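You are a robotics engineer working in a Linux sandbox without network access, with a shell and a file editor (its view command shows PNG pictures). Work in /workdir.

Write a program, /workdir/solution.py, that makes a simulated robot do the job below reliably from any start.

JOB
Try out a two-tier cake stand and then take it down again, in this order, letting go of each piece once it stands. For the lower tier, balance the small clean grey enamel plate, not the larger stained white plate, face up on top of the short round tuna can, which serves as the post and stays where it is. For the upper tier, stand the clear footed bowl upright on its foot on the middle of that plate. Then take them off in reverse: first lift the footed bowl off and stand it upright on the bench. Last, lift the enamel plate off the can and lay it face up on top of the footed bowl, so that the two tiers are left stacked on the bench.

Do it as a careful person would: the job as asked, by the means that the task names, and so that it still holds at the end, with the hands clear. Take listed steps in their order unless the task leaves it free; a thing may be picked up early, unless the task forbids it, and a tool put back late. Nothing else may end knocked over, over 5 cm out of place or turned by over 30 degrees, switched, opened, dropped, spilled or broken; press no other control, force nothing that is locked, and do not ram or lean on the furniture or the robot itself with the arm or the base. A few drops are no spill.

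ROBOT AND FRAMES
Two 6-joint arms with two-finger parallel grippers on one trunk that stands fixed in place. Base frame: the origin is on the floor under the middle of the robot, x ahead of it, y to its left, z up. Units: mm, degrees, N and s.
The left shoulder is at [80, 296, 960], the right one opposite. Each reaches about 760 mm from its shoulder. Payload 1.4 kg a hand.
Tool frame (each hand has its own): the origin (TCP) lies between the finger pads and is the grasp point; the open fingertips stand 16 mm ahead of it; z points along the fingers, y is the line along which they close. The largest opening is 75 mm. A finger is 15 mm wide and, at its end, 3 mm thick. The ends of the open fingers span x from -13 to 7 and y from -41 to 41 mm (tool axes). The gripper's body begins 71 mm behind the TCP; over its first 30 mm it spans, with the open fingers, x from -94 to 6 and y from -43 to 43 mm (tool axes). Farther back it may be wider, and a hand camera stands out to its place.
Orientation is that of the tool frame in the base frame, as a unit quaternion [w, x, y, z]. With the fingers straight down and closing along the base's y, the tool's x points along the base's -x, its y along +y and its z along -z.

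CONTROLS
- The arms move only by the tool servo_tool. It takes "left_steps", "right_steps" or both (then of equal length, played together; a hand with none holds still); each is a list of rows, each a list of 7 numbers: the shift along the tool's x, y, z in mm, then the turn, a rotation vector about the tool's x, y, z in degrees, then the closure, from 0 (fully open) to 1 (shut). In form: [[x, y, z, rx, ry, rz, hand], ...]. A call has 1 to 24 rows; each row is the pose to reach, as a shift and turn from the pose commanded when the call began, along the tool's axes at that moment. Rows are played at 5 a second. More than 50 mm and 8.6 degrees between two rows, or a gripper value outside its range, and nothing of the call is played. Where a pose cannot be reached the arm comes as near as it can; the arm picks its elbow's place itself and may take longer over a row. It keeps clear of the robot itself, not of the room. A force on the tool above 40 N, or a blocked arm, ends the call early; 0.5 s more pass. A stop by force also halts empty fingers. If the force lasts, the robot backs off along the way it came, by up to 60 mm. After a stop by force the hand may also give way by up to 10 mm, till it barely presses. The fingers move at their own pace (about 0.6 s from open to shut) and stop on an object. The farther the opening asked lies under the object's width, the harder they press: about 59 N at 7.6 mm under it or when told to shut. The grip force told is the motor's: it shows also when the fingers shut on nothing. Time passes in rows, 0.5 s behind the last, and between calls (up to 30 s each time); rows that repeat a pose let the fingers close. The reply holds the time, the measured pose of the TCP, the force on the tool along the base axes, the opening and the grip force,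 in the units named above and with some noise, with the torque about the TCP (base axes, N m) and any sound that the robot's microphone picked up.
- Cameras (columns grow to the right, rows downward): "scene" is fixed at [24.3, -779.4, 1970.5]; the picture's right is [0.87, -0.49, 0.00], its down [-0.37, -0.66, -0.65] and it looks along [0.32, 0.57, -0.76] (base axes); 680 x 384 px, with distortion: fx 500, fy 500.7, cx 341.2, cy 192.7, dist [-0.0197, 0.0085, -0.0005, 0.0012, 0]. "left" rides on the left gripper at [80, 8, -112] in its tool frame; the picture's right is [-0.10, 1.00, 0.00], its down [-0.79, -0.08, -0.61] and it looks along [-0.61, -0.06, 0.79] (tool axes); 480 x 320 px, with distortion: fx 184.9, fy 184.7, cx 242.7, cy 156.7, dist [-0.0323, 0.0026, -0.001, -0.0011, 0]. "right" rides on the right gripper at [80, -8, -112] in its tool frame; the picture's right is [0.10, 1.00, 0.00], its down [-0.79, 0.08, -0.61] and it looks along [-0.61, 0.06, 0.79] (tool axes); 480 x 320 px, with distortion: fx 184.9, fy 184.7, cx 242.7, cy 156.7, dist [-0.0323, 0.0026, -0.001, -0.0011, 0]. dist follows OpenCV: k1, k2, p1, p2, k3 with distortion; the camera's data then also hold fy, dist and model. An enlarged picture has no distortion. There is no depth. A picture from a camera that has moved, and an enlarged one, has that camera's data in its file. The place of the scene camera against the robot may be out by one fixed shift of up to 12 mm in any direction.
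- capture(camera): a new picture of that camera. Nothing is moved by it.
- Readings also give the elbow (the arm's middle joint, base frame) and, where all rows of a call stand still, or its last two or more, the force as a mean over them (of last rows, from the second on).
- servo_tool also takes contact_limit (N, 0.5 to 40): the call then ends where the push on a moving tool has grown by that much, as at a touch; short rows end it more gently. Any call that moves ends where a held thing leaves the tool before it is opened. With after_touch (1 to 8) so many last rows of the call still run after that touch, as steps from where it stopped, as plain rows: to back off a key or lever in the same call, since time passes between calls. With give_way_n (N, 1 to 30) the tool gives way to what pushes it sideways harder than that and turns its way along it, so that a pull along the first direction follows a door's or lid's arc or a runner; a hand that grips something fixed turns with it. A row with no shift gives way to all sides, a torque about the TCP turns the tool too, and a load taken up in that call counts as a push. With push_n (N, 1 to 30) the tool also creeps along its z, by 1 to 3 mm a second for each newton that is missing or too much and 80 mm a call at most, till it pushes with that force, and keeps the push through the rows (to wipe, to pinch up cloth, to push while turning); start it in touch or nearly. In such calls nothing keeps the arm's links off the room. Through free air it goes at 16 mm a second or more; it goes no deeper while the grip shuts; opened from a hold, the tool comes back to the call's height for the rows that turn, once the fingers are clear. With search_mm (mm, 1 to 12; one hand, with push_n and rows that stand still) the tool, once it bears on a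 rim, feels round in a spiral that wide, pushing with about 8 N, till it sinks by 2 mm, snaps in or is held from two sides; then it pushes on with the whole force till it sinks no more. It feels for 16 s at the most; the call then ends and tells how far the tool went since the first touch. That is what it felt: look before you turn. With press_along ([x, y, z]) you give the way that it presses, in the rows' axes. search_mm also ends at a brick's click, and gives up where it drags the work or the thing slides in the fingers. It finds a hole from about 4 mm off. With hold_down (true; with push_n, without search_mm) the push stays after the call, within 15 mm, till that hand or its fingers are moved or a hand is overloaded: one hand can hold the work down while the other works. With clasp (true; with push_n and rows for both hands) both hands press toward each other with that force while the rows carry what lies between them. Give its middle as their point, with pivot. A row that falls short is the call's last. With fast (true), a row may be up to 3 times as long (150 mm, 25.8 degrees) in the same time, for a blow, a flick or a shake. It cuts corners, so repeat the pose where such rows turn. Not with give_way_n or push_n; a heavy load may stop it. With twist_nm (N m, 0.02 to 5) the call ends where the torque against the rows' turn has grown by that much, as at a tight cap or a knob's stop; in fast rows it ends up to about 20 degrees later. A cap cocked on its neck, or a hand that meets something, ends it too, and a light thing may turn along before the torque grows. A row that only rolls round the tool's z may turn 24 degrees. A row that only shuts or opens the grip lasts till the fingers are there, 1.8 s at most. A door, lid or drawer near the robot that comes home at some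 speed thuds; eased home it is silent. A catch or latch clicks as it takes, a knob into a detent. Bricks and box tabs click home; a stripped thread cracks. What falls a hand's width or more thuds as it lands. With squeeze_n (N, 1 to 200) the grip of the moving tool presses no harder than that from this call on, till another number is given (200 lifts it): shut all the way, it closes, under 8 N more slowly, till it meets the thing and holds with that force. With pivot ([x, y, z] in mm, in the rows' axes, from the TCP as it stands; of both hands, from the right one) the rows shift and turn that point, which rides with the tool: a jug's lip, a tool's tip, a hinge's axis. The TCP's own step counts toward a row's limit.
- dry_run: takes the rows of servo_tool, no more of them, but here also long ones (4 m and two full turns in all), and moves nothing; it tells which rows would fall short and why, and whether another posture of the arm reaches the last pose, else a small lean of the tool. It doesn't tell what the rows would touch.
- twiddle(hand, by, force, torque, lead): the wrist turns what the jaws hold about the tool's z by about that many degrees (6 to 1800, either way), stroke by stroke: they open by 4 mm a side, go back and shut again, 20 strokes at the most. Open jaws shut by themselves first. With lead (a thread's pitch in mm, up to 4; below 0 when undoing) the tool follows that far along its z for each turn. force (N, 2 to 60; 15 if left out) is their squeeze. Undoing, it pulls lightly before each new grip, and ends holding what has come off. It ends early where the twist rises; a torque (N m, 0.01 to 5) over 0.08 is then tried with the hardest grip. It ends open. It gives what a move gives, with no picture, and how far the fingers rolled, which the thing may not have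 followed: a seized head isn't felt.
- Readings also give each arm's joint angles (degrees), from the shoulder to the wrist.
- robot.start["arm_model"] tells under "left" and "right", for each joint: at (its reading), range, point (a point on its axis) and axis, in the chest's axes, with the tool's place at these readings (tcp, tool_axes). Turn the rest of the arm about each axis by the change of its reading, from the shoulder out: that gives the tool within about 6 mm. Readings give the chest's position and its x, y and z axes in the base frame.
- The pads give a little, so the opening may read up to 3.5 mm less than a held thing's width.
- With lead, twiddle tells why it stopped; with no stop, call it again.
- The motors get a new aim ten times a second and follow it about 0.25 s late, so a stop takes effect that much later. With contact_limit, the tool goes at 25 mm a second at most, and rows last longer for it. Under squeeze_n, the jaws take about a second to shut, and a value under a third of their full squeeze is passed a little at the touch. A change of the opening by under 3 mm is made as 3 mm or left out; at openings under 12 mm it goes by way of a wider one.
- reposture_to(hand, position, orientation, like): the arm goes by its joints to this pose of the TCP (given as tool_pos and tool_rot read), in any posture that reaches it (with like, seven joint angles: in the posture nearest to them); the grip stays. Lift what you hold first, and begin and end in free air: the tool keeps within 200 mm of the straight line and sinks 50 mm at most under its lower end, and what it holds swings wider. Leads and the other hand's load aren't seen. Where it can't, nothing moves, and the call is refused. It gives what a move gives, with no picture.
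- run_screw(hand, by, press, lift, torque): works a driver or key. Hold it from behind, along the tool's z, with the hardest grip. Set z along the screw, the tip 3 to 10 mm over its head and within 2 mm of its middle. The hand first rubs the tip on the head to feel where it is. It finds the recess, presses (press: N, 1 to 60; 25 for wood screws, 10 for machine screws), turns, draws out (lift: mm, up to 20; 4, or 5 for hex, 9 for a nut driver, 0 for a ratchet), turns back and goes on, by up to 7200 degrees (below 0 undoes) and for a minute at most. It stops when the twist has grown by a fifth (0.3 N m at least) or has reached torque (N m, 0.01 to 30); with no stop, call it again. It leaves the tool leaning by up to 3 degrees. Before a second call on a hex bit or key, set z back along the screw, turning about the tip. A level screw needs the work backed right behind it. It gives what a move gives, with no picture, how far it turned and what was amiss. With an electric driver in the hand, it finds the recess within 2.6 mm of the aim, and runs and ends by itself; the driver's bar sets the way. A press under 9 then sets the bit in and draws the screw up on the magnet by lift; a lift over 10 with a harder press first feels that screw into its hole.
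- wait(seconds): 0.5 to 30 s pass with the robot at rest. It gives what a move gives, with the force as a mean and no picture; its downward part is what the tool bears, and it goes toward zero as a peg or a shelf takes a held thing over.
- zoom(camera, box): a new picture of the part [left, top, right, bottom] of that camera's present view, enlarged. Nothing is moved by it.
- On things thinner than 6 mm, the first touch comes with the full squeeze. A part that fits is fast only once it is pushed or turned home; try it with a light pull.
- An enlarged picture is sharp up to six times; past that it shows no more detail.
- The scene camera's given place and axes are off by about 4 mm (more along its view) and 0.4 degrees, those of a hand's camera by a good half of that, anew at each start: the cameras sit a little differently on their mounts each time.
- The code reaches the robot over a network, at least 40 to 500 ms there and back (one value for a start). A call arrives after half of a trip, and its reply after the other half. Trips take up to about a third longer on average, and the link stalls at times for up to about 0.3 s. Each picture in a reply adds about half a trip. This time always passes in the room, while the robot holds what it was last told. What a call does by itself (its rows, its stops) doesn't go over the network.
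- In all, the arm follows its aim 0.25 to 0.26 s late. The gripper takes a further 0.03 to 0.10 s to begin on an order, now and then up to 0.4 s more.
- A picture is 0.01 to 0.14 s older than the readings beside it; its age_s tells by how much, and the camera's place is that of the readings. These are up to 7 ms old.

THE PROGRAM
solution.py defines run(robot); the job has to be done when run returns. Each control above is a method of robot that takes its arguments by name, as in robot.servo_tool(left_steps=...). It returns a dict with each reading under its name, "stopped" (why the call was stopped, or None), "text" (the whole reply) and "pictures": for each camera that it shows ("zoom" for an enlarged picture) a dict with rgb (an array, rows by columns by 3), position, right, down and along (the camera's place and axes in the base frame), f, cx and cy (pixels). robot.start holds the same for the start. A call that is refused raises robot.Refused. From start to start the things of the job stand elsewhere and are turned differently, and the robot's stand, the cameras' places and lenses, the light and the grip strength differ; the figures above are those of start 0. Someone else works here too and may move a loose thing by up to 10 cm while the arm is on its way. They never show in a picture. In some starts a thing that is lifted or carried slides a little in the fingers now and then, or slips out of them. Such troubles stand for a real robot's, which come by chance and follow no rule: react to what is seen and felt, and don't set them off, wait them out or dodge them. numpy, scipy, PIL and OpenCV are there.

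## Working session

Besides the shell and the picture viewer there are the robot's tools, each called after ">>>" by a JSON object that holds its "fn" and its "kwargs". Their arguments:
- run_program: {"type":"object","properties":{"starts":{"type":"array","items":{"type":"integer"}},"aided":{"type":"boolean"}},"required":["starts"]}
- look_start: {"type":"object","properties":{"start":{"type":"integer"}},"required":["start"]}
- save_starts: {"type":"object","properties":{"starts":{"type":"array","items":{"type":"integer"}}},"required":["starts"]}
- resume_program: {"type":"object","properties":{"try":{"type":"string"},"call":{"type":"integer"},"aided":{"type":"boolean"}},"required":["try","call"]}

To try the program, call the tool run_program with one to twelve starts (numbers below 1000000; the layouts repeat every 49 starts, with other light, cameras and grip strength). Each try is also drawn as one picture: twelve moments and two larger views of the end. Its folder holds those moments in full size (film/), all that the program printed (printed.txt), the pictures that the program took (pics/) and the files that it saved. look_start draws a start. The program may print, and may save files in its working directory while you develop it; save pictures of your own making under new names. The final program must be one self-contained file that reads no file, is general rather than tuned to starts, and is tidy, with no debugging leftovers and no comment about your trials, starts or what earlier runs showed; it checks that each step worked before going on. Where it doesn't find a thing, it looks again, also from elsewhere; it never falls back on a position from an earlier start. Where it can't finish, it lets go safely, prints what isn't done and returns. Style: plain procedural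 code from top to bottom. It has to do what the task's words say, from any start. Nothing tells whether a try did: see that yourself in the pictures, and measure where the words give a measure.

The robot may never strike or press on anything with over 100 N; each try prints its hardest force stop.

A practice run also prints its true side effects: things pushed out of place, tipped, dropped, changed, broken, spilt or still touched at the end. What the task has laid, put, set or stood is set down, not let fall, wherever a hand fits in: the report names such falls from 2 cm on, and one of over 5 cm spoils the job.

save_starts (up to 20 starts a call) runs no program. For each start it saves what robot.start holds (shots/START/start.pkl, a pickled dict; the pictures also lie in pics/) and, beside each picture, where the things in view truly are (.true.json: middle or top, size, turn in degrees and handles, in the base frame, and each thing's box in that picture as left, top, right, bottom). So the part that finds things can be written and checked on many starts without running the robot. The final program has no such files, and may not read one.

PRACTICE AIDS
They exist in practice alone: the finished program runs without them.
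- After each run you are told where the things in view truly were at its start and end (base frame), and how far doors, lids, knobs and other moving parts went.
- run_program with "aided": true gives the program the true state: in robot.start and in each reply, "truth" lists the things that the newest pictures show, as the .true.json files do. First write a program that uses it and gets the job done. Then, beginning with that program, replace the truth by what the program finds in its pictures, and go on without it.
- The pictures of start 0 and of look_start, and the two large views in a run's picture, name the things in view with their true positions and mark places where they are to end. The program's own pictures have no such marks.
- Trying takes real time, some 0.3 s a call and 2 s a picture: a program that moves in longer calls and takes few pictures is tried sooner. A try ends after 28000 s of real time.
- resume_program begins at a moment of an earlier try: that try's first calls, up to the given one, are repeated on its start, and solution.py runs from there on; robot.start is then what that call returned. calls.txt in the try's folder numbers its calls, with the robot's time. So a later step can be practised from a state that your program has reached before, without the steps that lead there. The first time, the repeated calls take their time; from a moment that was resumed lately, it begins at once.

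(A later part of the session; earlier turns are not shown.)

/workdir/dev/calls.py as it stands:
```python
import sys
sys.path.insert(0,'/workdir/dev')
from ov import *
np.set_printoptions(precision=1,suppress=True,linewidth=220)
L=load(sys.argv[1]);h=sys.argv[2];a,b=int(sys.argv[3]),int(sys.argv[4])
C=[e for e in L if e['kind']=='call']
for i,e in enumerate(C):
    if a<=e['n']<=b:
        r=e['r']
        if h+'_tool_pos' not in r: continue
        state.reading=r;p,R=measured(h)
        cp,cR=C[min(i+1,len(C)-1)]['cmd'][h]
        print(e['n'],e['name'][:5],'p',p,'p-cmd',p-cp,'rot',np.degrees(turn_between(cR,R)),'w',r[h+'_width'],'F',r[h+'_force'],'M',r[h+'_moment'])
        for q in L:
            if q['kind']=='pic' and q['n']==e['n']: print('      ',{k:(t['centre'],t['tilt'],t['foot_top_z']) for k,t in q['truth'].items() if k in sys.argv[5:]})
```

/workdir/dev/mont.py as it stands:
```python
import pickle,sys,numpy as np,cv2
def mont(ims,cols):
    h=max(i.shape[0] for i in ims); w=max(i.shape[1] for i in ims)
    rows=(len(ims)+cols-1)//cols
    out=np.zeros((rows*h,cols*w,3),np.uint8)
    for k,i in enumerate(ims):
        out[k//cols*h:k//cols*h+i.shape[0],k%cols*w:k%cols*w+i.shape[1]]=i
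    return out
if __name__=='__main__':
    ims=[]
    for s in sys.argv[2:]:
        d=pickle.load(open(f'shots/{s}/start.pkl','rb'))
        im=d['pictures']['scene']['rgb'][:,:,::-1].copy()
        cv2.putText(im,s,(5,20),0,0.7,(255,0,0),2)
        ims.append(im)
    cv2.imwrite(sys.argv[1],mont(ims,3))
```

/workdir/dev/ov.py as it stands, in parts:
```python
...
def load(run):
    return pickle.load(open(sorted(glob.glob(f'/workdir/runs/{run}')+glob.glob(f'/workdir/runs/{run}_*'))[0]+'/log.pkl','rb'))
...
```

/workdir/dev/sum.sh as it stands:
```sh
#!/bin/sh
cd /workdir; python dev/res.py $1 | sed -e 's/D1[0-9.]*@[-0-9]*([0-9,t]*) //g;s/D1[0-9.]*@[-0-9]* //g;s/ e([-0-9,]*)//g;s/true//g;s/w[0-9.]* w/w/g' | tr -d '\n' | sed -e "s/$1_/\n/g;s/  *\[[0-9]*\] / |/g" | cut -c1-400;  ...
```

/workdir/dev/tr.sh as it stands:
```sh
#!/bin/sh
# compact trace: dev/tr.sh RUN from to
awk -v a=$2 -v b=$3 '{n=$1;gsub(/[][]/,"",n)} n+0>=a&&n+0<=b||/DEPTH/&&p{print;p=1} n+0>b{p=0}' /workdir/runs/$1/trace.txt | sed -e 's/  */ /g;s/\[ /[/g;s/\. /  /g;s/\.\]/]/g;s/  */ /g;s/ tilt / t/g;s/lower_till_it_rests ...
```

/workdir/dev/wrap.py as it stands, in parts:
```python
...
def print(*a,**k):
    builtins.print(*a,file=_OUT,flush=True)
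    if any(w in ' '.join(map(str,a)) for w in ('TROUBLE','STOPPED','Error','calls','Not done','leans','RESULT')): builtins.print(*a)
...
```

>>> {"fn": "run_program", "kwargs": {"starts": [49,50,52,53,54,55,56,57,60,62,63,96], "aided": true}}

```text
start 49: the program ran to its end; ended at 504 s after 284 calls; force stops 0; side effects: none; picture: runs/046_start49/film.png
truly, at the start (base frame, mm): enamel plate middle [454.0, 226.0, 913.0], turned -85.0 degrees; can of tuna middle [429.0, -18.0, 919.0], turned -30.0 degrees; footed trifle bowl middle [465.0, -284.0, 978.0], turned -39.0 degrees; tiled bench top [760.0, 20.0, 900.0], turned -90.0 degrees; towel drawer middle [586.0, 345.0, 746.0], slid to 0.0 (shut 0.0, open 380.0); cutlery drawer middle [586.0, -305.0, 746.0], slid to 0.1 (shut 0.0, open 380.0); mug middle [700.0, 320.0, 947.0], turned -120.0 degrees; mug middle [710.0, -280.0, 947.0], turned 110.0 degrees
truly, at the end (base frame, mm): enamel plate middle [461.0, -238.0, 1037.0], turned -110.0 degrees; can of tuna middle [429.0, -18.0, 919.0], turned -30.0 degrees; footed trifle bowl middle [463.0, -238.0, 978.0], turned -54.0 degrees; tiled bench top [760.0, 20.0, 900.0], turned -90.0 degrees
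truly, parts that move: towel drawer slides from 0 (shut) to 380 (open) mm: 0 at the start, 0 to 0 on the way, 0 at the end; cutlery drawer slides from 0 (shut) to 380 (open) mm: 0.1 at the start, 0.1 to 0.1 on the way, 0.1 at the end
calls 284 time 503.7 cpu 99

start 50: the program ran to its end; ended at 454 s after 287 calls; force stops 0; side effects: none; picture: runs/046_start50/film.png
truly, at the start (base frame, mm): enamel plate middle [522.0, 282.0, 913.0], turned 1.0 degrees; can of tuna middle [567.0, -61.0, 919.0], turned -28.0 degrees; footed trifle bowl middle [510.0, -250.0, 978.0], turned -90.0 degrees; tiled bench top [760.0, 20.0, 900.0], turned -90.0 degrees; towel drawer middle [586.0, 345.0, 746.0], slid to 0.0 (shut 0.0, open 380.0); cutlery drawer middle [586.0, -305.0, 746.0], slid to 0.1 (shut 0.0, open 380.0); mug middle [700.0, 320.0, 947.0], turned -120.0 degrees; mug middle [710.0, -280.0, 947.0], turned 110.0 degrees
truly, at the end (base frame, mm): enamel plate middle [520.0, -271.0, 1038.0], turned -19.0 degrees; can of tuna middle [567.0, -61.0, 919.0], turned -28.0 degrees; footed trifle bowl middle [521.0, -271.0, 978.0], turned -101.0 degrees; tiled bench top [760.0, 20.0, 900.0], turned -90.0 degrees
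truly, parts that move: towel drawer slides from 0 (shut) to 380 (open) mm: 0 at the start, 0 to 0 on the way, 0 at the end; cutlery drawer slides from 0 (shut) to 380 (open) mm: 0.1 at the start, 0.1 to 0.1 on the way, 0.1 at the end; toaster browning dial turns from 0 (shut) to 250 (open) degrees: 100 at the start, 100 to 100 on the way, 100 at the end; kitchen scale tare button slides from 0 (shut) to 2 (open) mm: -0 at the start, -0 to -0 on the way, -0 at the end; kettle lid turns from 0 (shut) to 82 (open) degrees: -0 at the start, -0 to -0 on the way, -0 at the end
calls 287 time 454.4 cpu 98

start 52: the program ran to its end; ended at 538 s after 301 calls; force stops 0; side effects: none; picture: runs/046_start52/film.png
truly, at the start (base frame, mm): enamel plate middle [457.0, 186.0, 913.0], turned -16.0 degrees; can of tuna middle [424.0, -14.0, 919.0], turned 90.0 degrees; footed trifle bowl middle [515.0, -265.0, 978.0], turned -106.0 degrees; tiled bench top [760.0, 20.0, 900.0], turned -90.0 degrees; towel drawer middle [586.0, 345.0, 746.0], slid to 0.0 (shut 0.0, open 380.0); cutlery drawer middle [586.0, -305.0, 746.0], slid to 0.1 (shut 0.0, open 380.0); mug middle [700.0, 320.0, 947.0], turned -120.0 degrees; mug middle [710.0, -280.0, 947.0], turned 110.0 degrees
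truly, at the end (base frame, mm): enamel plate middle [446.0, -241.0, 1036.0], turned -43.0 degrees; can of tuna middle [424.0, -14.0, 919.0], turned 90.0 degrees; footed trifle bowl middle [447.0, -242.0, 978.0], turned -106.0 degrees; tiled bench top [760.0, 20.0, 900.0], turned -90.0 degrees
truly, parts that move: towel drawer slides from 0 (shut) to 380 (open) mm: 0 at the start, 0 to 0 on the way, 0 at the end; cutlery drawer slides from 0 (shut) to 380 (open) mm: 0.1 at the start, 0.1 to 0.1 on the way, 0.1 at the end
calls 301 time 537.8 cpu 99

start 53: the program ran to its end; ended at 426 s after 269 calls; force stops 0; side effects: none; picture: runs/046_start53/film.png
truly, at the start (base frame, mm): enamel plate middle [470.0, 200.0, 913.0], turned 55.0 degrees; can of tuna middle [437.0, -22.0, 919.0], turned 120.0 degrees; footed trifle bowl middle [523.0, -327.0, 978.0], turned 6.0 degrees; tiled bench top [760.0, 20.0, 900.0], turned -90.0 degrees; towel drawer middle [586.0, 345.0, 746.0], slid to 0.0 (shut 0.0, open 380.0); cutlery drawer middle [586.0, -305.0, 746.0], slid to 0.1 (shut 0.0, open 380.0); mug middle [700.0, 320.0, 947.0], turned -120.0 degrees; mug middle [710.0, -280.0, 947.0], turned 110.0 degrees
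truly, at the end (base frame, mm): enamel plate middle [483.0, -236.0, 1037.0], turned 11.0 degrees; can of tuna middle [437.0, -22.0, 919.0], turned 120.0 degrees; footed trifle bowl middle [484.0, -235.0, 978.0], turned 13.0 degrees; tiled bench top [760.0, 20.0, 900.0], turned -90.0 degrees
truly, parts that move: towel drawer slides from 0 (shut) to 380 (open) mm: 0 at the start, 0 to 0 on the way, 0 at the end; cutlery drawer slides from 0 (shut) to 380 (open) mm: 0.1 at the start, 0.1 to 0.1 on the way, 0.1 at the end
calls 269 time 425.9 cpu 95

start 54: the program ran to its end; ended at 499 s after 308 calls; force stops 0; side effects: none; picture: runs/046_start54/film.png
truly, at the start (base frame, mm): enamel plate middle [496.0, 265.0, 913.0], turned 101.0 degrees; can of tuna middle [430.0, 7.0, 919.0], turned -110.0 degrees; footed trifle bowl middle [538.0, -255.0, 978.0], turned 85.0 degrees; tiled bench top [760.0, 20.0, 900.0], turned -90.0 degrees; towel drawer middle [586.0, 345.0, 746.0], slid to 0.0 (shut 0.0, open 380.0); cutlery drawer middle [586.0, -305.0, 746.0], slid to 0.1 (shut 0.0, open 380.0); mug middle [700.0, 320.0, 947.0], turned -120.0 degrees; mug middle [710.0, -280.0, 947.0], turned 110.0 degrees
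truly, at the end (base frame, mm): enamel plate middle [496.0, -205.0, 1037.0], turned 64.0 degrees; can of tuna middle [430.0, 7.0, 919.0], turned -110.0 degrees; footed trifle bowl middle [497.0, -206.0, 978.0], turned 94.0 degrees; tiled bench top [760.0, 20.0, 900.0], turned -90.0 degrees
truly, parts that move: towel drawer slides from 0 (shut) to 380 (open) mm: 0 at the start, 0 to 0 on the way, 0 at the end; cutlery drawer slides from 0 (shut) to 380 (open) mm: 0.1 at the start, 0.1 to 0.1 on the way, 0.1 at the end; toaster browning dial turns from 0 (shut) to 250 (open) degrees: 100 at the start, 100 to 100 on the way, 100 at the end; kitchen scale tare button slides from 0 (shut) to 2 (open) mm: -0 at the start, -0 to -0 on the way, -0 at the end
[166] TROUBLE in plate_on_bowl/take : the plate is not between the fingers
calls 308 time 498.7 cpu 106

start 55: the program ran to its end; ended at 511 s after 292 calls; force stops 0; side effects: none; picture: runs/046_start55/film.png
truly, at the start (base frame, mm): enamel plate middle [449.0, 204.0, 913.0], turned 108.0 degrees; can of tuna middle [485.0, -83.0, 919.0], turned 59.0 degrees; footed trifle bowl middle [462.0, -285.0, 978.0], turned -25.0 degrees; tiled bench top [760.0, 20.0, 900.0], turned -90.0 degrees; towel drawer middle [586.0, 345.0, 746.0], slid to 0.0 (shut 0.0, open 380.0); cutlery drawer middle [586.0, -305.0, 746.0], slid to 0.1 (shut 0.0, open 380.0); mug middle [700.0, 320.0, 947.0], turned -120.0 degrees; mug middle [710.0, -280.0, 947.0], turned 110.0 degrees
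truly, at the end (base frame, mm): enamel plate middle [460.0, -305.0, 1036.0], turned 96.0 degrees; can of tuna middle [485.0, -83.0, 919.0], turned 59.0 degrees; footed trifle bowl middle [461.0, -306.0, 978.0], turned -48.0 degrees; tiled bench top [760.0, 20.0, 900.0], turned -90.0 degrees
truly, parts that move: towel drawer slides from 0 (shut) to 380 (open) mm: 0 at the start, 0 to 0 on the way, 0 at the end; cutlery drawer slides from 0 (shut) to 380 (open) mm: 0.1 at the start, 0.1 to 0.1 on the way, 0.1 at the end
calls 292 time 511.3 cpu 100

start 56: the program ran to its end; ended at 416 s after 262 calls; force stops 0; side effects: none; picture: runs/046_start56/film.png
truly, at the start (base frame, mm): enamel plate middle [456.0, 175.0, 913.0], turned 2.0 degrees; can of tuna middle [550.0, -53.0, 919.0], turned -59.0 degrees; footed trifle bowl middle [499.0, -318.0, 978.0], turned -126.0 degrees; tiled bench top [760.0, -30.0, 900.0], turned -90.0 degrees; towel drawer middle [586.0, 295.0, 746.0], slid to 0.0 (shut 0.0, open 380.0); mug middle [700.0, 270.0, 947.0], turned -120.0 degrees
truly, at the end (base frame, mm): enamel plate middle [504.0, -232.0, 1037.0], turned 6.0 degrees; can of tuna middle [549.0, -53.0, 919.0], turned -60.0 degrees; footed trifle bowl middle [505.0, -233.0, 978.0], turned -124.0 degrees; tiled bench top [760.0, -30.0, 900.0], turned -90.0 degrees
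truly, parts that move: towel drawer slides from 0 (shut) to 380 (open) mm: 0 at the start, 0 to 0 on the way, 0 at the end; toaster browning dial turns from 0 (shut) to 250 (open) degrees: 100 at the start, 100 to 100 on the way, 100 at the end; cutlery drawer slides from 0 (shut) to 380 (open) mm: 0.1 at the start, 0.1 to 0.1 on the way, 0.1 at the end; kitchen scale tare button slides from 0 (shut) to 2 (open) mm: -0 at the start, -0 to -0 on the way, -0 at the end; kettle lid turns from 0 (shut) to 82 (open) degrees: -0 at the start, -0 to -0 on the way, -0 at the end
calls 262 time 416.2 cpu 96

start 57: the program ran to its end; ended at 530 s after 327 calls; force stops 0; side effects: none; picture: runs/046_start57/film.png
truly, at the start (base frame, mm): enamel plate middle [516.0, 331.0, 913.0], turned -15.0 degrees; can of tuna middle [507.0, 146.0, 919.0], turned 118.0 degrees; footed trifle bowl middle [543.0, -203.0, 978.0], turned 48.0 degrees; tiled bench top [810.0, 170.0, 900.0], turned -90.0 degrees; cutlery drawer middle [636.0, -155.0, 746.0], slid to 0.1 (shut 0.0, open 380.0); towel drawer middle [636.0, 495.0, 746.0], slid to 0.0 (shut 0.0, open 380.0)
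truly, at the end (base frame, mm): enamel plate middle [514.0, 353.0, 1037.0], turned -10.0 degrees; can of tuna middle [507.0, 146.0, 919.0], turned 117.0 degrees; footed trifle bowl middle [515.0, 353.0, 978.0], turned 92.0 degrees; tiled bench top [810.0, 170.0, 900.0], turned -90.0 degrees
truly, parts that move: cutlery drawer slides from 0 (shut) to 380 (open) mm: 0.1 at the start, 0.1 to 0.1 on the way, 0.1 at the end; towel drawer slides from 0 (shut) to 380 (open) mm: 0 at the start, 0 to 0 on the way, 0 at the end
[100] TROUBLE in bowl_on_plate : the bowl has to change hands on its way to the plate
calls 327 time 530.4 cpu 137

start 60: the program ran to its end; ended at 547 s after 303 calls; force stops 0; side effects: none; picture: runs/046_start60/film.png
truly, at the start (base frame, mm): enamel plate middle [509.0, 195.0, 913.0], turned 61.0 degrees; can of tuna middle [409.0, -66.0, 919.0], turned 95.0 degrees; footed trifle bowl middle [473.0, -327.0, 978.0], turned -53.0 degrees; tiled bench top [760.0, 20.0, 900.0], turned -90.0 degrees; towel drawer middle [586.0, 345.0, 746.0], slid to 0.0 (shut 0.0, open 380.0); mug middle [700.0, 320.0, 947.0], turned -120.0 degrees
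truly, at the end (base frame, mm): enamel plate middle [522.0, -322.0, 1036.0], turned 80.0 degrees; can of tuna middle [409.0, -66.0, 919.0], turned 95.0 degrees; footed trifle bowl middle [524.0, -323.0, 978.0], turned -69.0 degrees; tiled bench top [760.0, 20.0, 900.0], turned -90.0 degrees
truly, parts that move: towel drawer slides from 0 (shut) to 380 (open) mm: 0 at the start, 0 to 0 on the way, 0 at the end; toaster browning dial turns from 0 (shut) to 250 (open) degrees: 100 at the start, 100 to 100 on the way, 100 at the end; cutlery drawer slides from 0 (shut) to 380 (open) mm: 0.1 at the start, 0.1 to 0.1 on the way, 0.1 at the end
   [25] STOPPED stopped in row 12 (left hand): the held thing left the tool; the commanded pose is now the measured one
[25] TROUBLE in plate_on_can/carry : the left hand was stopped: stopped in row 12 (left hand): the held thing left the tool; the commanded pose is now the measured one
calls 303 time 547.1 cpu 111

start 62: the program ran to its end; ended at 432 s after 259 calls; force stops 0; side effects: none; picture: runs/046_start62/film.png
truly, at the start (base frame, mm): enamel plate middle [460.0, 109.0, 913.0], turned 53.0 degrees; can of tuna middle [480.0, -129.0, 919.0], turned 49.0 degrees; footed trifle bowl middle [482.0, -329.0, 978.0], turned 61.0 degrees; tiled bench top [760.0, -30.0, 900.0], turned -90.0 degrees; towel drawer middle [586.0, 295.0, 746.0], slid to 0.0 (shut 0.0, open 380.0); mug middle [700.0, 270.0, 947.0], turned -120.0 degrees
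truly, at the end (base frame, mm): enamel plate middle [479.0, -345.0, 1037.0], turned 18.0 degrees; can of tuna middle [480.0, -129.0, 919.0], turned 48.0 degrees; footed trifle bowl middle [480.0, -344.0, 978.0], turned 49.0 degrees; tiled bench top [760.0, -30.0, 900.0], turned -90.0 degrees
truly, parts that move: towel drawer slides from 0 (shut) to 380 (open) mm: 0 at the start, 0 to 0 on the way, 0 at the end; cutlery drawer slides from 0 (shut) to 380 (open) mm: 0.1 at the start, 0.1 to 0.1 on the way, 0.1 at the end; kitchen scale tare button slides from 0 (shut) to 2 (open) mm: -0 at the start, -0 to -0 on the way, -0 at the end
calls 259 time 431.6 cpu 94

start 63: the program ran to its end; ended at 997 s after 762 calls; force stops 0; side effects: enamel plate was dropped, not set down; picture: runs/046_start63/film.png
truly, at the start (base frame, mm): enamel plate middle [483.0, 247.0, 913.0], turned -100.0 degrees; can of tuna middle [452.0, 37.0, 919.0], turned 33.0 degrees; footed trifle bowl middle [476.0, -272.0, 978.0], turned -5.0 degrees; tiled bench top [760.0, 20.0, 900.0], turned -90.0 degrees; towel drawer middle [586.0, 345.0, 746.0], slid to 0.0 (shut 0.0, open 380.0); cutlery drawer middle [586.0, -305.0, 746.0], slid to 0.1 (shut 0.0, open 380.0); mug middle [700.0, 320.0, 947.0], turned -120.0 degrees; mug middle [710.0, -280.0, 947.0], turned 110.0 degrees
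truly, at the end (base frame, mm): enamel plate middle [523.0, 71.0, 933.0], turned -94.0 degrees; can of tuna middle [452.0, 37.0, 919.0], turned 33.0 degrees; footed trifle bowl middle [548.0, -113.0, 978.0], turned -18.0 degrees; tiled bench top [760.0, 20.0, 900.0], turned -90.0 degrees
truly, parts that move: towel drawer slides from 0 (shut) to 380 (open) mm: 0 at the start, 0 to 0 on the way, 0 at the end; cutlery drawer slides from 0 (shut) to 380 (open) mm: 0.1 at the start, 0.1 to 0.1 on the way, 0.1 at the end; toaster browning dial turns from 0 (shut) to 250 (open) degrees: 100 at the start, 100 to 100 on the way, 100 at the end; kitchen scale tare button slides from 0 (shut) to 2 (open) mm: -0 at the start, -0 to -0 on the way, -0 at the end
   [159] STOPPED stopped in row 13 (right hand): the held thing left the tool; the commanded pose is now the measured one
[159] TROUBLE in plate_on_bowl/carry : the right hand was stopped: stopped in row 13 (right hand): the held thing left the tool; the commanded pose is now the measured one
[236] TROUBLE in survey/locate : the plate is nowhere to be seen
[311] TROUBLE in survey/locate : the plate is nowhere to be seen
[386] TROUBLE in survey/locate : the plate is nowhere to be seen
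[461] TROUBLE in survey/locate : the plate is nowhere to be seen
[535] TROUBLE in survey/locate : the plate is nowhere to be seen
[610] TROUBLE in survey/locate : the plate is nowhere to be seen
[685] TROUBLE in survey/locate : the plate is nowhere to be seen
[760] TROUBLE in survey/locate : the plate is nowhere to be seen
Not done: the plate on the bowl
calls 762 time 997.3 cpu 481

start 96: the program ran to its end; ended at 595 s after 329 calls; force stops 0; side effects: none; picture: runs/046_start96/film.png
truly, at the start (base frame, mm): enamel plate middle [463.0, 290.0, 913.0], turned -111.0 degrees; can of tuna middle [572.0, 111.0, 919.0], turned -59.0 degrees; footed trifle bowl middle [494.0, -169.0, 978.0], turned -60.0 degrees; tiled bench top [760.0, 120.0, 900.0], turned -90.0 degrees; cutlery drawer middle [586.0, -205.0, 746.0], slid to 0.1 (shut 0.0, open 380.0); towel drawer middle [586.0, 445.0, 746.0], slid to 0.0 (shut 0.0, open 380.0); mug middle [700.0, 420.0, 947.0], turned -120.0 degrees; mug middle [710.0, -180.0, 947.0], turned 110.0 degrees; cereal bowl middle [720.0, 200.0, 934.0], turned -90.0 degrees
truly, at the end (base frame, mm): enamel plate middle [514.0, 293.0, 1037.0], turned -121.0 degrees; can of tuna middle [572.0, 111.0, 919.0], turned -59.0 degrees; footed trifle bowl middle [516.0, 293.0, 978.0], turned -59.0 degrees; tiled bench top [760.0, 120.0, 900.0], turned -90.0 degrees
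truly, parts that move: cutlery drawer slides from 0 (shut) to 380 (open) mm: 0.1 at the start, 0.1 to 0.1 on the way, 0.1 at the end; towel drawer slides from 0 (shut) to 380 (open) mm: 0 at the start, 0 to 0 on the way, 0 at the end; kitchen scale tare button slides from 0 (shut) to 2 (open) mm: -0 at the start, -0 to -0 on the way, -0 at the end; kettle lid turns from 0 (shut) to 82 (open) degrees: -0 at the start, -0 to -0 on the way, -0 at the end; toaster browning dial turns from 0 (shut) to 250 (open) degrees: 100 at the start, 100 to 100 on the way, 100 at the end; toaster cancel button slides from 0 (shut) to 2 (open) mm: -0 at the start, -0 to -0 on the way, -0 at the end; toaster lever slides from 0 (shut) to 76 (open) mm: -0 at the start, -0 to -0 on the way, -0 at the end
[76] TROUBLE in bowl_on_plate/take/sight : the bowl is not where it was
[118] TROUBLE in bowl_on_plate : the bowl has to change hands on its way to the plate
calls 329 time 595.1 cpu 160
```

```bash
cd /workdir; dev/sum.sh 046; dev/tr.sh 046_start63 140 240; python dev/calls.py 046_start63 right 150 163 plate | cut -c1-200; echo; dev/tr.sh 046_start54 150 200; dev/tr.sh 046_start60 10 60
```

```text
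start49 |plate l-1/22 w3.6 (2,-1,38)t0 |bowl r-1/40 w4.3 (2,2,15)t4 (2,3,15)t4 |bowl r-1/40 w5.5 bench t3 |plate r-1/22 w3.6 (-3,0,125)t5
start50 |plate l-1/22 w3.5 (2,-0,38)t0 |bowl r-1/30 w7.4 (1,1,15)t1 (1,-0,15)t1 |bowl r-1/30 w7.8 bench t9 |plate r-1/22 w3.5 (-2,0,126)t3
start52 |plate l-1/22 w3.8 (-0,3,38)t0 |bowl r-1/40 w5.1 (0,0,15)t3 (2,2,15)t3 |bowl r-1/40 w5.8 bench t1 |plate r-1/22 w3.5 (-2,2,124)t5
start53 |plate l-1/22 w4.0 (1,1,38)t0 |bowl r-1/40 w6.4 (1,0,15)t1 (2,1,15)t1 |bowl r-1/40 w2.8 bench t4 |plate r-1/22 w3.6 (-2,-1,125)t4
start54 |plate l-1/22 w3.5 (-0,1,38)t0 |bowl r-1/40 w6.2 (1,-0,15)t2 (1,2,15)t2 |bowl r-1/40 w5.1 bench t3 |plate r-1/22 ![166]take |plate r-1/22 w3.9 (-2,2,125)t4
start55 |plate l-1/22 w3.6 (1,1,38)t0 |bowl r-1/40 w5.9 (2,-1,15)t5 (4,-1,15)t5 |bowl r-1/40 w5.0 bench t2 |plate r-1/22 w3.9 (-2,2,124)t5
start56 |plate l-1/22 w3.5 (-1,4,38)t0 |bowl r-1/30 w5.8 (4,2,15)t4 (4,1,15)t4 |bowl r-1/30 w7.0 bench t4 |plate r-1/22 w3.8 (-2,2,125)t4
start57 |plate l-1/22 w3.7 (2,1,38)t0 |bowl r1/50 w2.7 ![100]bowl_on_plate |bowl l1/26 w8.3 (2,0,15)t0 (1,-0,15)t0 |bowl l1/30 w6.6 bench t1 |plate l1/22 w3.2 (-2,-0,125)t3
start60 |plate l-1/22 w3.4 ![25]carry |plate l-1/22 w4.3 (3,3,38)t0 |bowl r-1/50 w5.9 (1,1,15)t6 (3,4,15)t6 |bowl r-1/50 w2.5 bench t2 |plate r-1/22 w3.7 (-3,2,124)t5
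start62 |plate l-1/22 w4.0 (2,2,38)t0 |bowl r-1/40 w5.0 (1,-0,15)t2 (1,1,15)t2 |bowl r-1/40 w4.1 bench t5 |plate r-1/22 w3.4 (-2,-1,125)t4
start63 |plate l-1/22 w3.2 (1,2,38)t0 |bowl r-1/30 w6.0 (1,1,15)t2 (-0,1,15)t2 |bowl r-1/30 w7.0 bench t2 |plate r-1/22 w4.0 ![159]carry ![236]locate ![311]locate ![386]locate ![461]locate ![535]locate ![610]locate ![685]locate ![760]locate
start96 |plate l-1/22 w3.7 (1,-2,38)t0 |bowl r-1/50 ![76]sight |bowl r-1/50 w4.3 ![118]bowl_on_plate |bowl l1/22 w10.2 (1,1,15)t1 (1,0,15)t1 |bowl l1/30 w7.1 bench t4 |plate l1/22 w3.7 (-3,-0,125)t4

[143] locate bowl [490.4 -163.8 900 ] h899 0.54 b.54 | bowl c[492 -171 978] t0 z900.0
[146] locate plate [464 46.8 938 ] h935 0.76 p.76 | plate c[459 39 951] t0 z938.0
[146] plan_move plate right side -1 slope 22 bearing 25.0 merit 1.45
[151] sight right plate [450 44.2 938 ] lean 3.0 h 941| 0.82 | plate c[459 39 951] t0 z938.0
[153] look_again 0.78 lean 3.3 h 939
[158] take w 4.0
 [159] STOPPED stopped in row 13 (right hand): the held thing left the tool; the commanded pose is now the measured one
[159] TROUBLE in plate_on_bowl/carry : the right hand was stopped: stopped in row 13 (right hand): the held thing left the tool; t
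[167] locate bowl [547.6 -107.4 900 ] h899 0.50 b.50 | bowl c[548 -113 978] t0 z900.0
[236] TROUBLE in survey/locate : the plate is nowhere to be seen
152 servo p [352.3  -4.  985.7] p-cmd [ 1.9 -0.7  4. ] rot [-0.  -0.3  0. ] w 23.8 F [0.7, -0.8, 3.4] M [-0.06, 0.02, 0.02]
154 servo p [349.9  -6.  981.3] p-cmd [ 2.7 -0.6  0.9] rot [-0.3 -0.1 -0.1] w 23.8 F [1.4, 2.0, 0.7] M [-0.03, -0.01, -0.01]
155 servo p [349.2  -6.9 981. ] p-cmd [ 2.7 -1.4 -2.5] rot [-0.6  0.1 -0.3] w 23.8 F [0.3, 0.6, -0.6] M [0.0, 0.01, -0.02]
156 servo p [377.    7.1 971.4] p-cmd [-1.3 -3.  -1.2] rot [-0.3  0.4 -0.3] w 23.8 F [-2.9, -3.1, 0.7] M [-0.01, 0.05, -0.11]
157 servo p [380.9   8.5 970. ] p-cmd [-1.5 -3.3 -1.3] rot [-0.2  0.2 -0.1] w 23.8 F [-2.5, -2.3, 0.9] M [-0.01, 0.03, -0.01]
158 servo p [381.6   9.4 970.8] p-cmd [-0.8 -2.4 -0.5] rot [ 0.   0.2 -0.2] w 4.0 F [-2.3, -1.9, 1.0] M [-0.08, -0.01, 0.0]
159 servo p [ 382.9   12.4 1098.7] p-cmd [0. 0. 0.] rot [0. 0. 0.] w 0.0 F [0.7, 0.5, 0.1] M [-0.03, -0.02, 0.0]
160 servo p [ 382.9   12.4 1098.8] p-cmd [-0.   0.   0.1] rot [-0.  -0.  -0.1] w 24.0 F [0.0, -0.4, 0.1] M [0.01, 0.01, -0.01]
161 servo p [ 358.     1.3 1116.9] p-cmd [ 1.5  1.2 -6.2] rot [-0.8  0.2  0.2] w 24.0 F [1.5, 0.5, -2.2] M [0.04, -0.05, 0.06]
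162 servo p [ 358.5    0.8 1152. ] p-cmd [ 2.   0.7 -6.1] rot [-0.7  0.2  0.2] w 24.0 F [0.9, -0.9, -2.4] M [0.02, -0.05, 0.1]
163 servo p [ 248.  -430.4 1164.3] p-cmd [-0.2 -0.6 -1.6] rot [-0.4  0.   0.4] w 6.0 F [0.1, 1.8, -5.0] M [-0.08, -0.06, 0.04]

[150] locate bowl [482.8 -196.9 900 ] h898 0.54 b.54 | bowl c[489 -210 978] t0 z900.0
[153] locate plate [426 11.8 938 ] h940 0.81 p.81 | plate c[433 7 951] t0 z938.0
[153] plan_move plate right side -1 slope 22 bearing 35.0 merit 1.44
[159] sight right plate [421.7 13.9 938 ] lean 6.2 h 927| 0.89 | plate c[433 7 951] t0 z938.0
[162] look_again 0.72 lean 6.8 h 924
[166] TROUBLE in plate_on_bowl/take : the plate is not between the fingers
[174] locate bowl [483.4 -196.7 900 ] h898 0.54 b.54 | bowl c[489 -210 978] t0 z900.0
[177] locate plate [450.3 25.6 938 ] h940 0.82 p.82 | plate c[457 22 951] t0 z938.0
[177] plan_move plate right side -1 slope 22 bearing 30.0 merit 1.43
[182] sight right plate [445.9 30.4 938 ] lean 6.2 h 927| 0.84 | plate c[457 22 951] t0 z938.0
[185] look_again 0.78 lean 6.4 h 925
[190] take w 3.9
[193] carry w 3.9 bearing 15
[194] plan_watch left bearing -105 slope 29 dist 360
[198] sight left bowl [514.8 -204.7 900 ] lean 3.4 h 906| 0.53 | bowl c[489 -210 978] t0 z900.0
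[200] watch [-6.9 12 185.3] t3.2 p.79 b.56 | TRUE [-6 19 190] t4 err [-1 -7 -4] bowlyaw 96
[13] sight left plate [497.4 197.8 900 ] lean 3.6 h 901| 0.81 | plate c[509 195 913] t0 z900.0
[16] look_again 0.73 lean 3.4 h 900
[20] take w 3.4
 [25] STOPPED stopped in row 12 (left hand): the held thing left the tool; the commanded pose is now the measured one
[25] TROUBLE in plate_on_can/carry : the left hand was stopped: stopped in row 12 (left hand): the held thing left the tool; the c
[32] locate bowl [478.8 -315.1 900 ] h897 0.53 b.53 | bowl c[473 -327 978] t0 z900.0
[35] locate plate [451.9 73.4 900 ] h899 0.83 p.83 | plate c[457 73 913] t0 z900.0
[37] locate can [416 -59.8 900 ] h896 0.78 | c.78 | can c[409 -66 919] t0 z900.0
[37] plan_move plate left side -1 slope 22 bearing -40.0 merit 1.53
[42] sight left plate [446.1 76.8 900 ] lean 3.5 h 901| 0.80 | plate c[457 73 913] t0 z900.0
[45] look_again 0.75 lean 3.5 h 899
[49] take w 4.3
[54] carry w 4.3 bearing -45
[55] plan_watch right bearing 45 slope 29 dist 300
[58] sight right can [411.3 -53.8 900 ] lean 2.3 h 898| 0.75 | can c[409 -66 919] t0 z900.0
```

View /workdir/runs/046_start63/film.png

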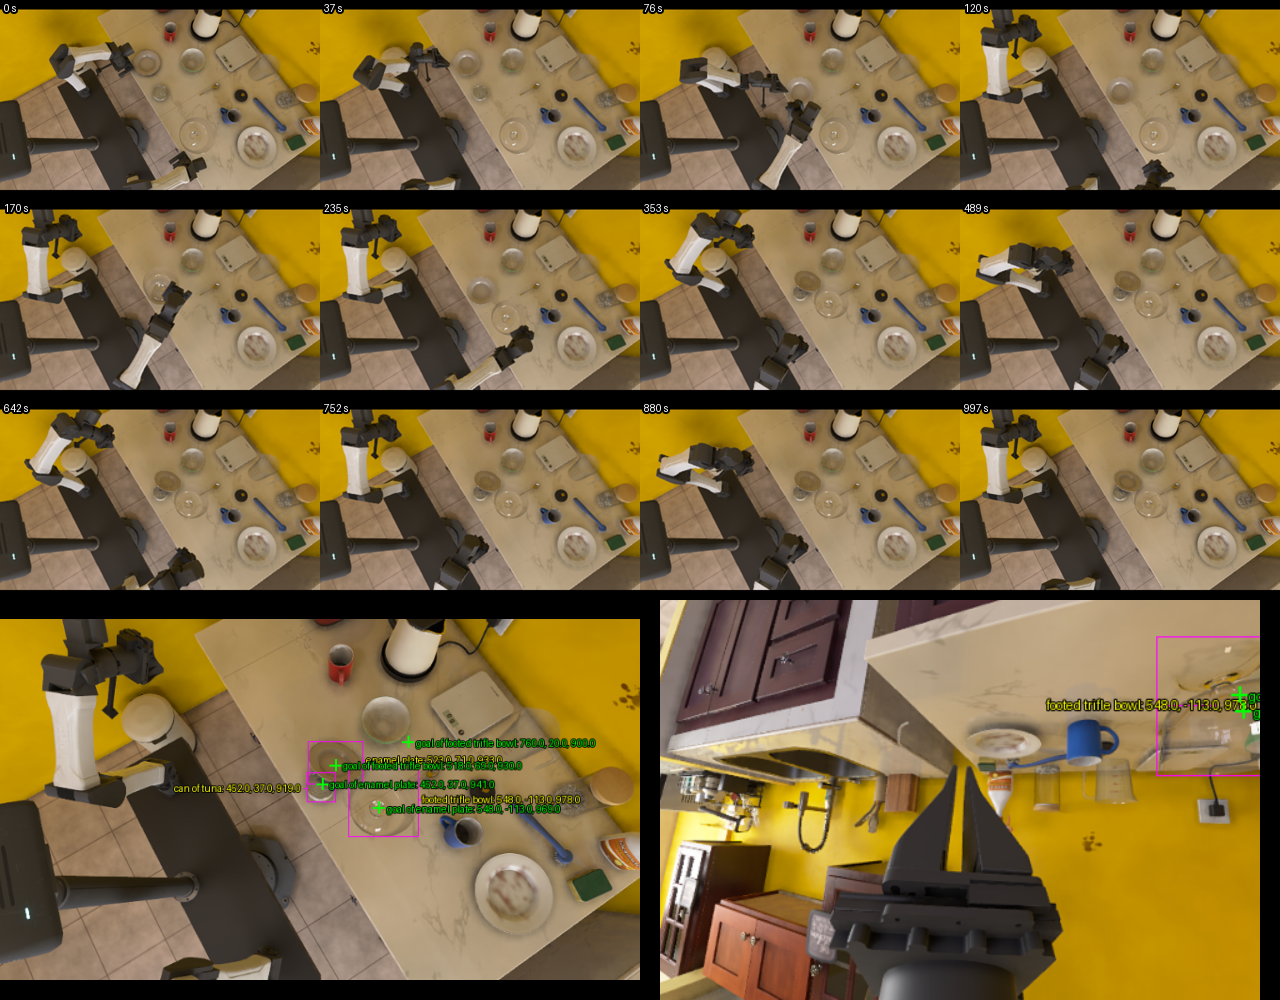

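```bash
cd /workdir; python - <<'E'
import pickle
L=pickle.load(open('runs/046_start63/log.pkl','rb'))
for e in L:
    if e['kind']=='pic' and 164<e['n']<175: print(e['n'],e['hand'],e['truth'].get('plate'))
E
python dev/ov.py c2 s1.2 046_start63 168 169 170 171; grep -n "sound" runs/046_start6[03]/trace.txt runs/045_start58/trace.txt | head
```

```text
166 right {'name': 'enamel plate', 'centre': [523.0, 71.0, 933.0], 'size': [166.0, 166.0, 26.0], 'yaw': -94.0, 'tilt': 28, 'foot_top_z': [867.0, 999.0]}
167 right {'name': 'enamel plate', 'centre': [523.0, 71.0, 933.0], 'size': [166.0, 166.0, 26.0], 'yaw': -94.0, 'tilt': 28, 'foot_top_z': [867.0, 999.0]}
169 left {'name': 'enamel plate', 'centre': [523.0, 71.0, 933.0], 'size': [166.0, 166.0, 26.0], 'yaw': -94.0, 'tilt': 28, 'foot_top_z': [867.0, 999.0]}
170 left {'name': 'enamel plate', 'centre': [523.0, 71.0, 933.0], 'size': [166.0, 166.0, 26.0], 'yaw': -94.0, 'tilt': 28, 'foot_top_z': [867.0, 999.0]}
171 left {'name': 'enamel plate', 'centre': [523.0, 71.0, 933.0], 'size': [166.0, 166.0, 26.0], 'yaw': -94.0, 'tilt': 28, 'foot_top_z': [867.0, 999.0]}
172 left {'name': 'enamel plate', 'centre': [523.0, 71.0, 933.0], 'size': [166.0, 166.0, 26.0], 'yaw': -94.0, 'tilt': 28, 'foot_top_z': [867.0, 999.0]}
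173 left {'name': 'enamel plate', 'centre': [523.0, 71.0, 933.0], 'size': [166.0, 166.0, 26.0], 'yaw': -94.0, 'tilt': 28, 'foot_top_z': [867.0, 999.0]}
174 right {'name': 'enamel plate', 'centre': [523.0, 71.0, 933.0], 'size': [166.0, 166.0, 26.0], 'yaw': -94.0, 'tilt': 28, 'foot_top_z': [867.0, 999.0]}
```

View /workdir/view/z.png

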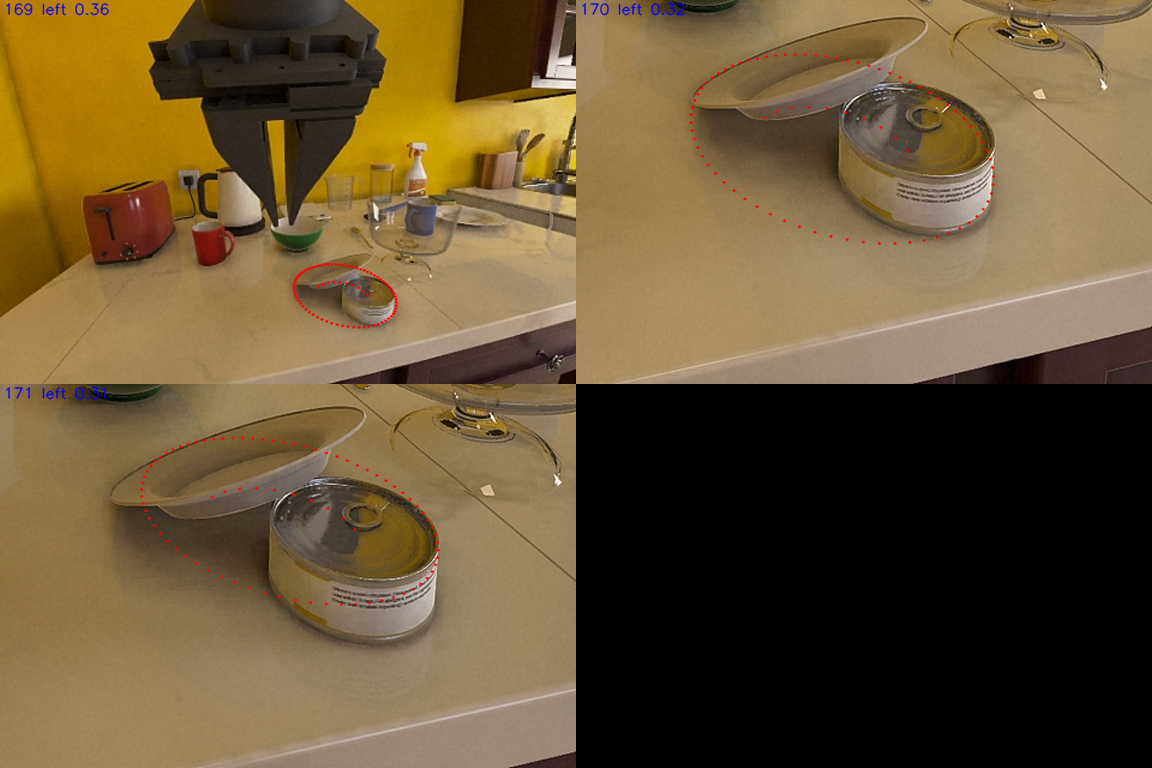

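```bash
cd /workdir; python dev/calls.py 046_start54 right 157 192 plate | cut -c1-200; python dev/ov.py c3 s0.85 046_start54 159 162 185; cat dev/ov.py
```

```text
157 servo p [ 325.   -59.4 1051.4] p-cmd [ 0.6 -0.1 -1.6] rot [-0.2  0.7 -0.1] w 23.8 F [1.1, 3.0, 1.1] M [-0.02, 0.04, -0.03]
160 servo p [331.6 -61.  982.4] p-cmd [-1.7  0.5  3.9] rot [-0.3 -0.6  0.3] w 23.8 F [-1.2, 0.2, 3.4] M [-0.1, 0.01, 0.0]
161 servo p [334.6 -62.8 975.1] p-cmd [-0.9 -0.6  2.1] rot [-0.2 -0.4  0.3] w 23.8 F [-1.6, 0.1, 2.0] M [-0.09, 0.01, 0.0]
163 servo p [333.9 -62.2 974.9] p-cmd [-0.2 -0.4  2.1] rot [-0.4 -0.5  0.2] w 23.8 F [-0.6, 0.6, 3.5] M [-0.1, 0.04, 0.01]
164 servo p [358.9 -45.2 955.7] p-cmd [-3.4 -3.5 -2.9] rot [-0.6  0.3 -0.2] w 23.8 F [-3.2, -2.6, 1.3] M [-0.03, 0.03, -0.06]
165 servo p [362.4 -41.1 962. ] p-cmd [-3.1 -2.4 -1.5] rot [-0.1  0.3 -0.2] w 23.8 F [-2.4, -1.6, 0.3] M [0.04, 0.01, -0.08]
166 servo p [363.6 -39.6 966.1] p-cmd [-1.9 -0.9  2.6] rot [ 0.5 -0.4  0.1] w 0.0 F [-2.1, -1.4, 0.6] M [0.08, -0.06, -0.07]
167 servo p [363.  -39.7 965.1] p-cmd [-2.5 -1.   1.6] rot [ 0.2 -0.3 -0.1] w 24.2 F [-2.0, -1.7, 0.4] M [0.07, -0.07, -0.02]
168 servo p [341.8 -54.7 992.9] p-cmd [2.  1.6 2.4] rot [ 0.  -0.4  0.3] w 24.2 F [2.9, 2.1, -0.5] M [0.02, -0.04, 0.07]
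169 servo p [ 339.2  -57.8 1019.9] p-cmd [-0.6 -1.5 -5.6] rot [-0.8  0.2  0.4] w 24.2 F [1.6, -0.5, -2.3] M [0.0, -0.06, 0.03]
170 servo p [ 290.3 -438.7 1246.2] p-cmd [ 0.2 -0.9  1.1] rot [-0.8  0.1  0.1] w 5.9 F [-0.4, 2.0, -6.7] M [-0.17, -0.02, 0.01]
171 servo p [ 235.  -429.1 1169. ] p-cmd [-1.4  1.   1.6] rot [0.1 0.3 0.2] w 5.9 F [1.5, 0.9, 1.9] M [0.01, 0.05, -0.04]
172 servo p [ 278.9 -210.5 1147.2] p-cmd [-1.2  0.1 -1.5] rot [0.1 0.1 0.2] w 5.9 F [-1.0, -2.4, -3.7] M [0.03, -0.02, 0.09]
175 servo p [ 279.  -210.4 1147.6] p-cmd [-1.1  0.2 -1.1] rot [ 0.1 -0.   0.1] w 5.9 F [0.2, -1.8, -3.3] M [0.06, -0.03, 0.05]
178 servo p [ 278.8 -210.3 1147.5] p-cmd [-1.3  0.3 -1.2] rot [ 0.1 -0.   0.1] w 5.9 F [-0.4, -1.2, -2.0] M [0.06, -0.04, 0.04]
179 servo p [ 342.5  -36.9 1055.1] p-cmd [-0.4 -0.5  2.1] rot [ 0.7  0.4 -0. ] w 5.9 F [0.6, -0.8, 2.0] M [-0.02, 0.06, 0.02]
180 servo p [ 342.6  -36.7 1054.6] p-cmd [-0.3 -0.3  1.6] rot [0.4 0.3 0. ] w 24.2 F [1.1, -1.2, 0.7] M [-0.01, 0.04, 0.01]
183 servo p [351.4 -36.4 979.1] p-cmd [-1.   1.3  4.5] rot [ 0.  -0.4  0.3] w 24.2 F [-1.4, 0.2, 2.8] M [-0.09, 0.0, -0.04]
184 servo p [351.7 -37.  974.9] p-cmd [-1.4  2.3  3.1] rot [-0.1 -0.5  0.2] w 24.2 F [-1.0, 0.5, 1.2] M [-0.03, -0.04, 0.0]
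186 servo p [351.  -42.7 969.8] p-cmd [-1.5  0.9 -2. ] rot [-0.7 -0.   0.1] w 24.2 F [0.9, 3.2, -0.7] M [-0.09, 0.0, -0.04]
187 servo p [351.3 -42.2 972.9] p-cmd [-1.4 -0.  -4.1] rot [-0.9  0.2 -0. ] w 24.2 F [1.4, 1.0, -0.9] M [-0.06, 0.03, 0.01]
188 servo p [378.9 -25.4 961.7] p-cmd [-4.1 -1.7 -3.1] rot [-0.5  0.5  0. ] w 24.2 F [-2.6, -2.7, 0.6] M [-0.05, 0.04, -0.09]
189 servo p [381.9 -22.8 961.7] p-cmd [-3.8 -0.9 -2.1] rot [0.  0.4 0.1] w 24.2 F [-2.0, -2.2, 0.9] M [-0.03, 0.07, 0.01]
190 servo p [382.9 -21.5 964.6] p-cmd [-2.8  0.4  0.8] rot [ 0.6 -0.2 -0. ] w 3.9 F [-2.5, -1.5, 0.8] M [0.03, 0.03, -0.03]
191 servo p [ 384.3  -22.  1124.5] p-cmd [ -1.4  -0.1 -16.7] rot [-2.   1.7  0.1] w 3.9 F [-1.5, 0.1, -4.0] M [0.0, 0.02, -0.01]
192 servo p [ 384.1  -22.2 1148.4] p-cmd [ -1.6  -0.3 -14.3] rot [-1.7  1.6  0.2] w 3.9 F [-0.9, -0.9, -4.1] M [0.0, 0.04, -0.01]
import sys,pickle,glob
sys.path.insert(0,'/workdir/src');sys.path.insert(0,'/workdir/dev')
from all import *
from mont import mont
state.axis=dict.fromkeys(SHAPES,UP)
def load(run):
    return pickle.load(open(sorted(glob.glob(f'/workdir/runs/{run}')+glob.glob(f'/workdir/runs/{run}_*'))[0]+'/log.pkl','rb'))
def draw(pic,fits,scale=1,label=''):
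    im=cv2.resize(pic['rgb'][:,:,::-1].copy(),None,fx=scale,fy=scale,interpolation=cv2.INTER_CUBIC)
    for thing,base,axis,col in fits:
        pts,_=outline(thing,base[None],axis[None],pic['position']);u,v=project(pic,pts[0])
        for a,b in zip(u,v): cv2.circle(im,(int((a+.5)*scale*16-8),int((b+.5)*scale*16-8)),12,col,-1,cv2.LINE_AA,4)
    k=np.argmax([pic['down'][2]*-1,pic['right'][2]*-1,pic['down'][2],pic['right'][2]])
    im=np.ascontiguousarray(np.rot90(im,[0,0,2,2][k]))
    cv2.putText(im,label,(3,14),0,0.5,(255,0,0),1,cv2.LINE_AA)
    return im
COL={'plate':(0,0,255),'can':(0,200,0),'bowl':(255,0,0)}
if __name__=='__main__':
  scale=0.8; cols=3; bare=False; groups=[]
  for a in sys.argv[1:]:
        if a[0]=='s': scale=float(a[1:])
        elif a[0]=='c': cols=int(a[1:])
        elif a=='bare': bare=True
        elif '_' in a or a[0]=='0': groups.append((a,[]))
        else: groups[-1][1].append(a)
  ims=[]
  for run_,args in groups:
    L=load(run_)
    for e in L:
        if e['kind']=='pic' and (not args or str(e['n']) in args):
            fs=[f for f in L if f['kind']=='fit' and f['n']==e['n']]
            best={}
            for f in fs:
                if f['thing'] not in best or f['score']>best[f['thing']]['score']: best[f['thing']]=f
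            ims.append(draw(e['pic'],[] if bare else [(f['thing'],f['base'],f['axis'],COL[f['thing']]) for f in best.values()],scale,f"{e['n']} {e['hand']} "+' '.join('%.2f'%f['score'] for f in best.values())))
  cv2.imwrite('/workdir/view/z.png',mont(ims,cols))
```

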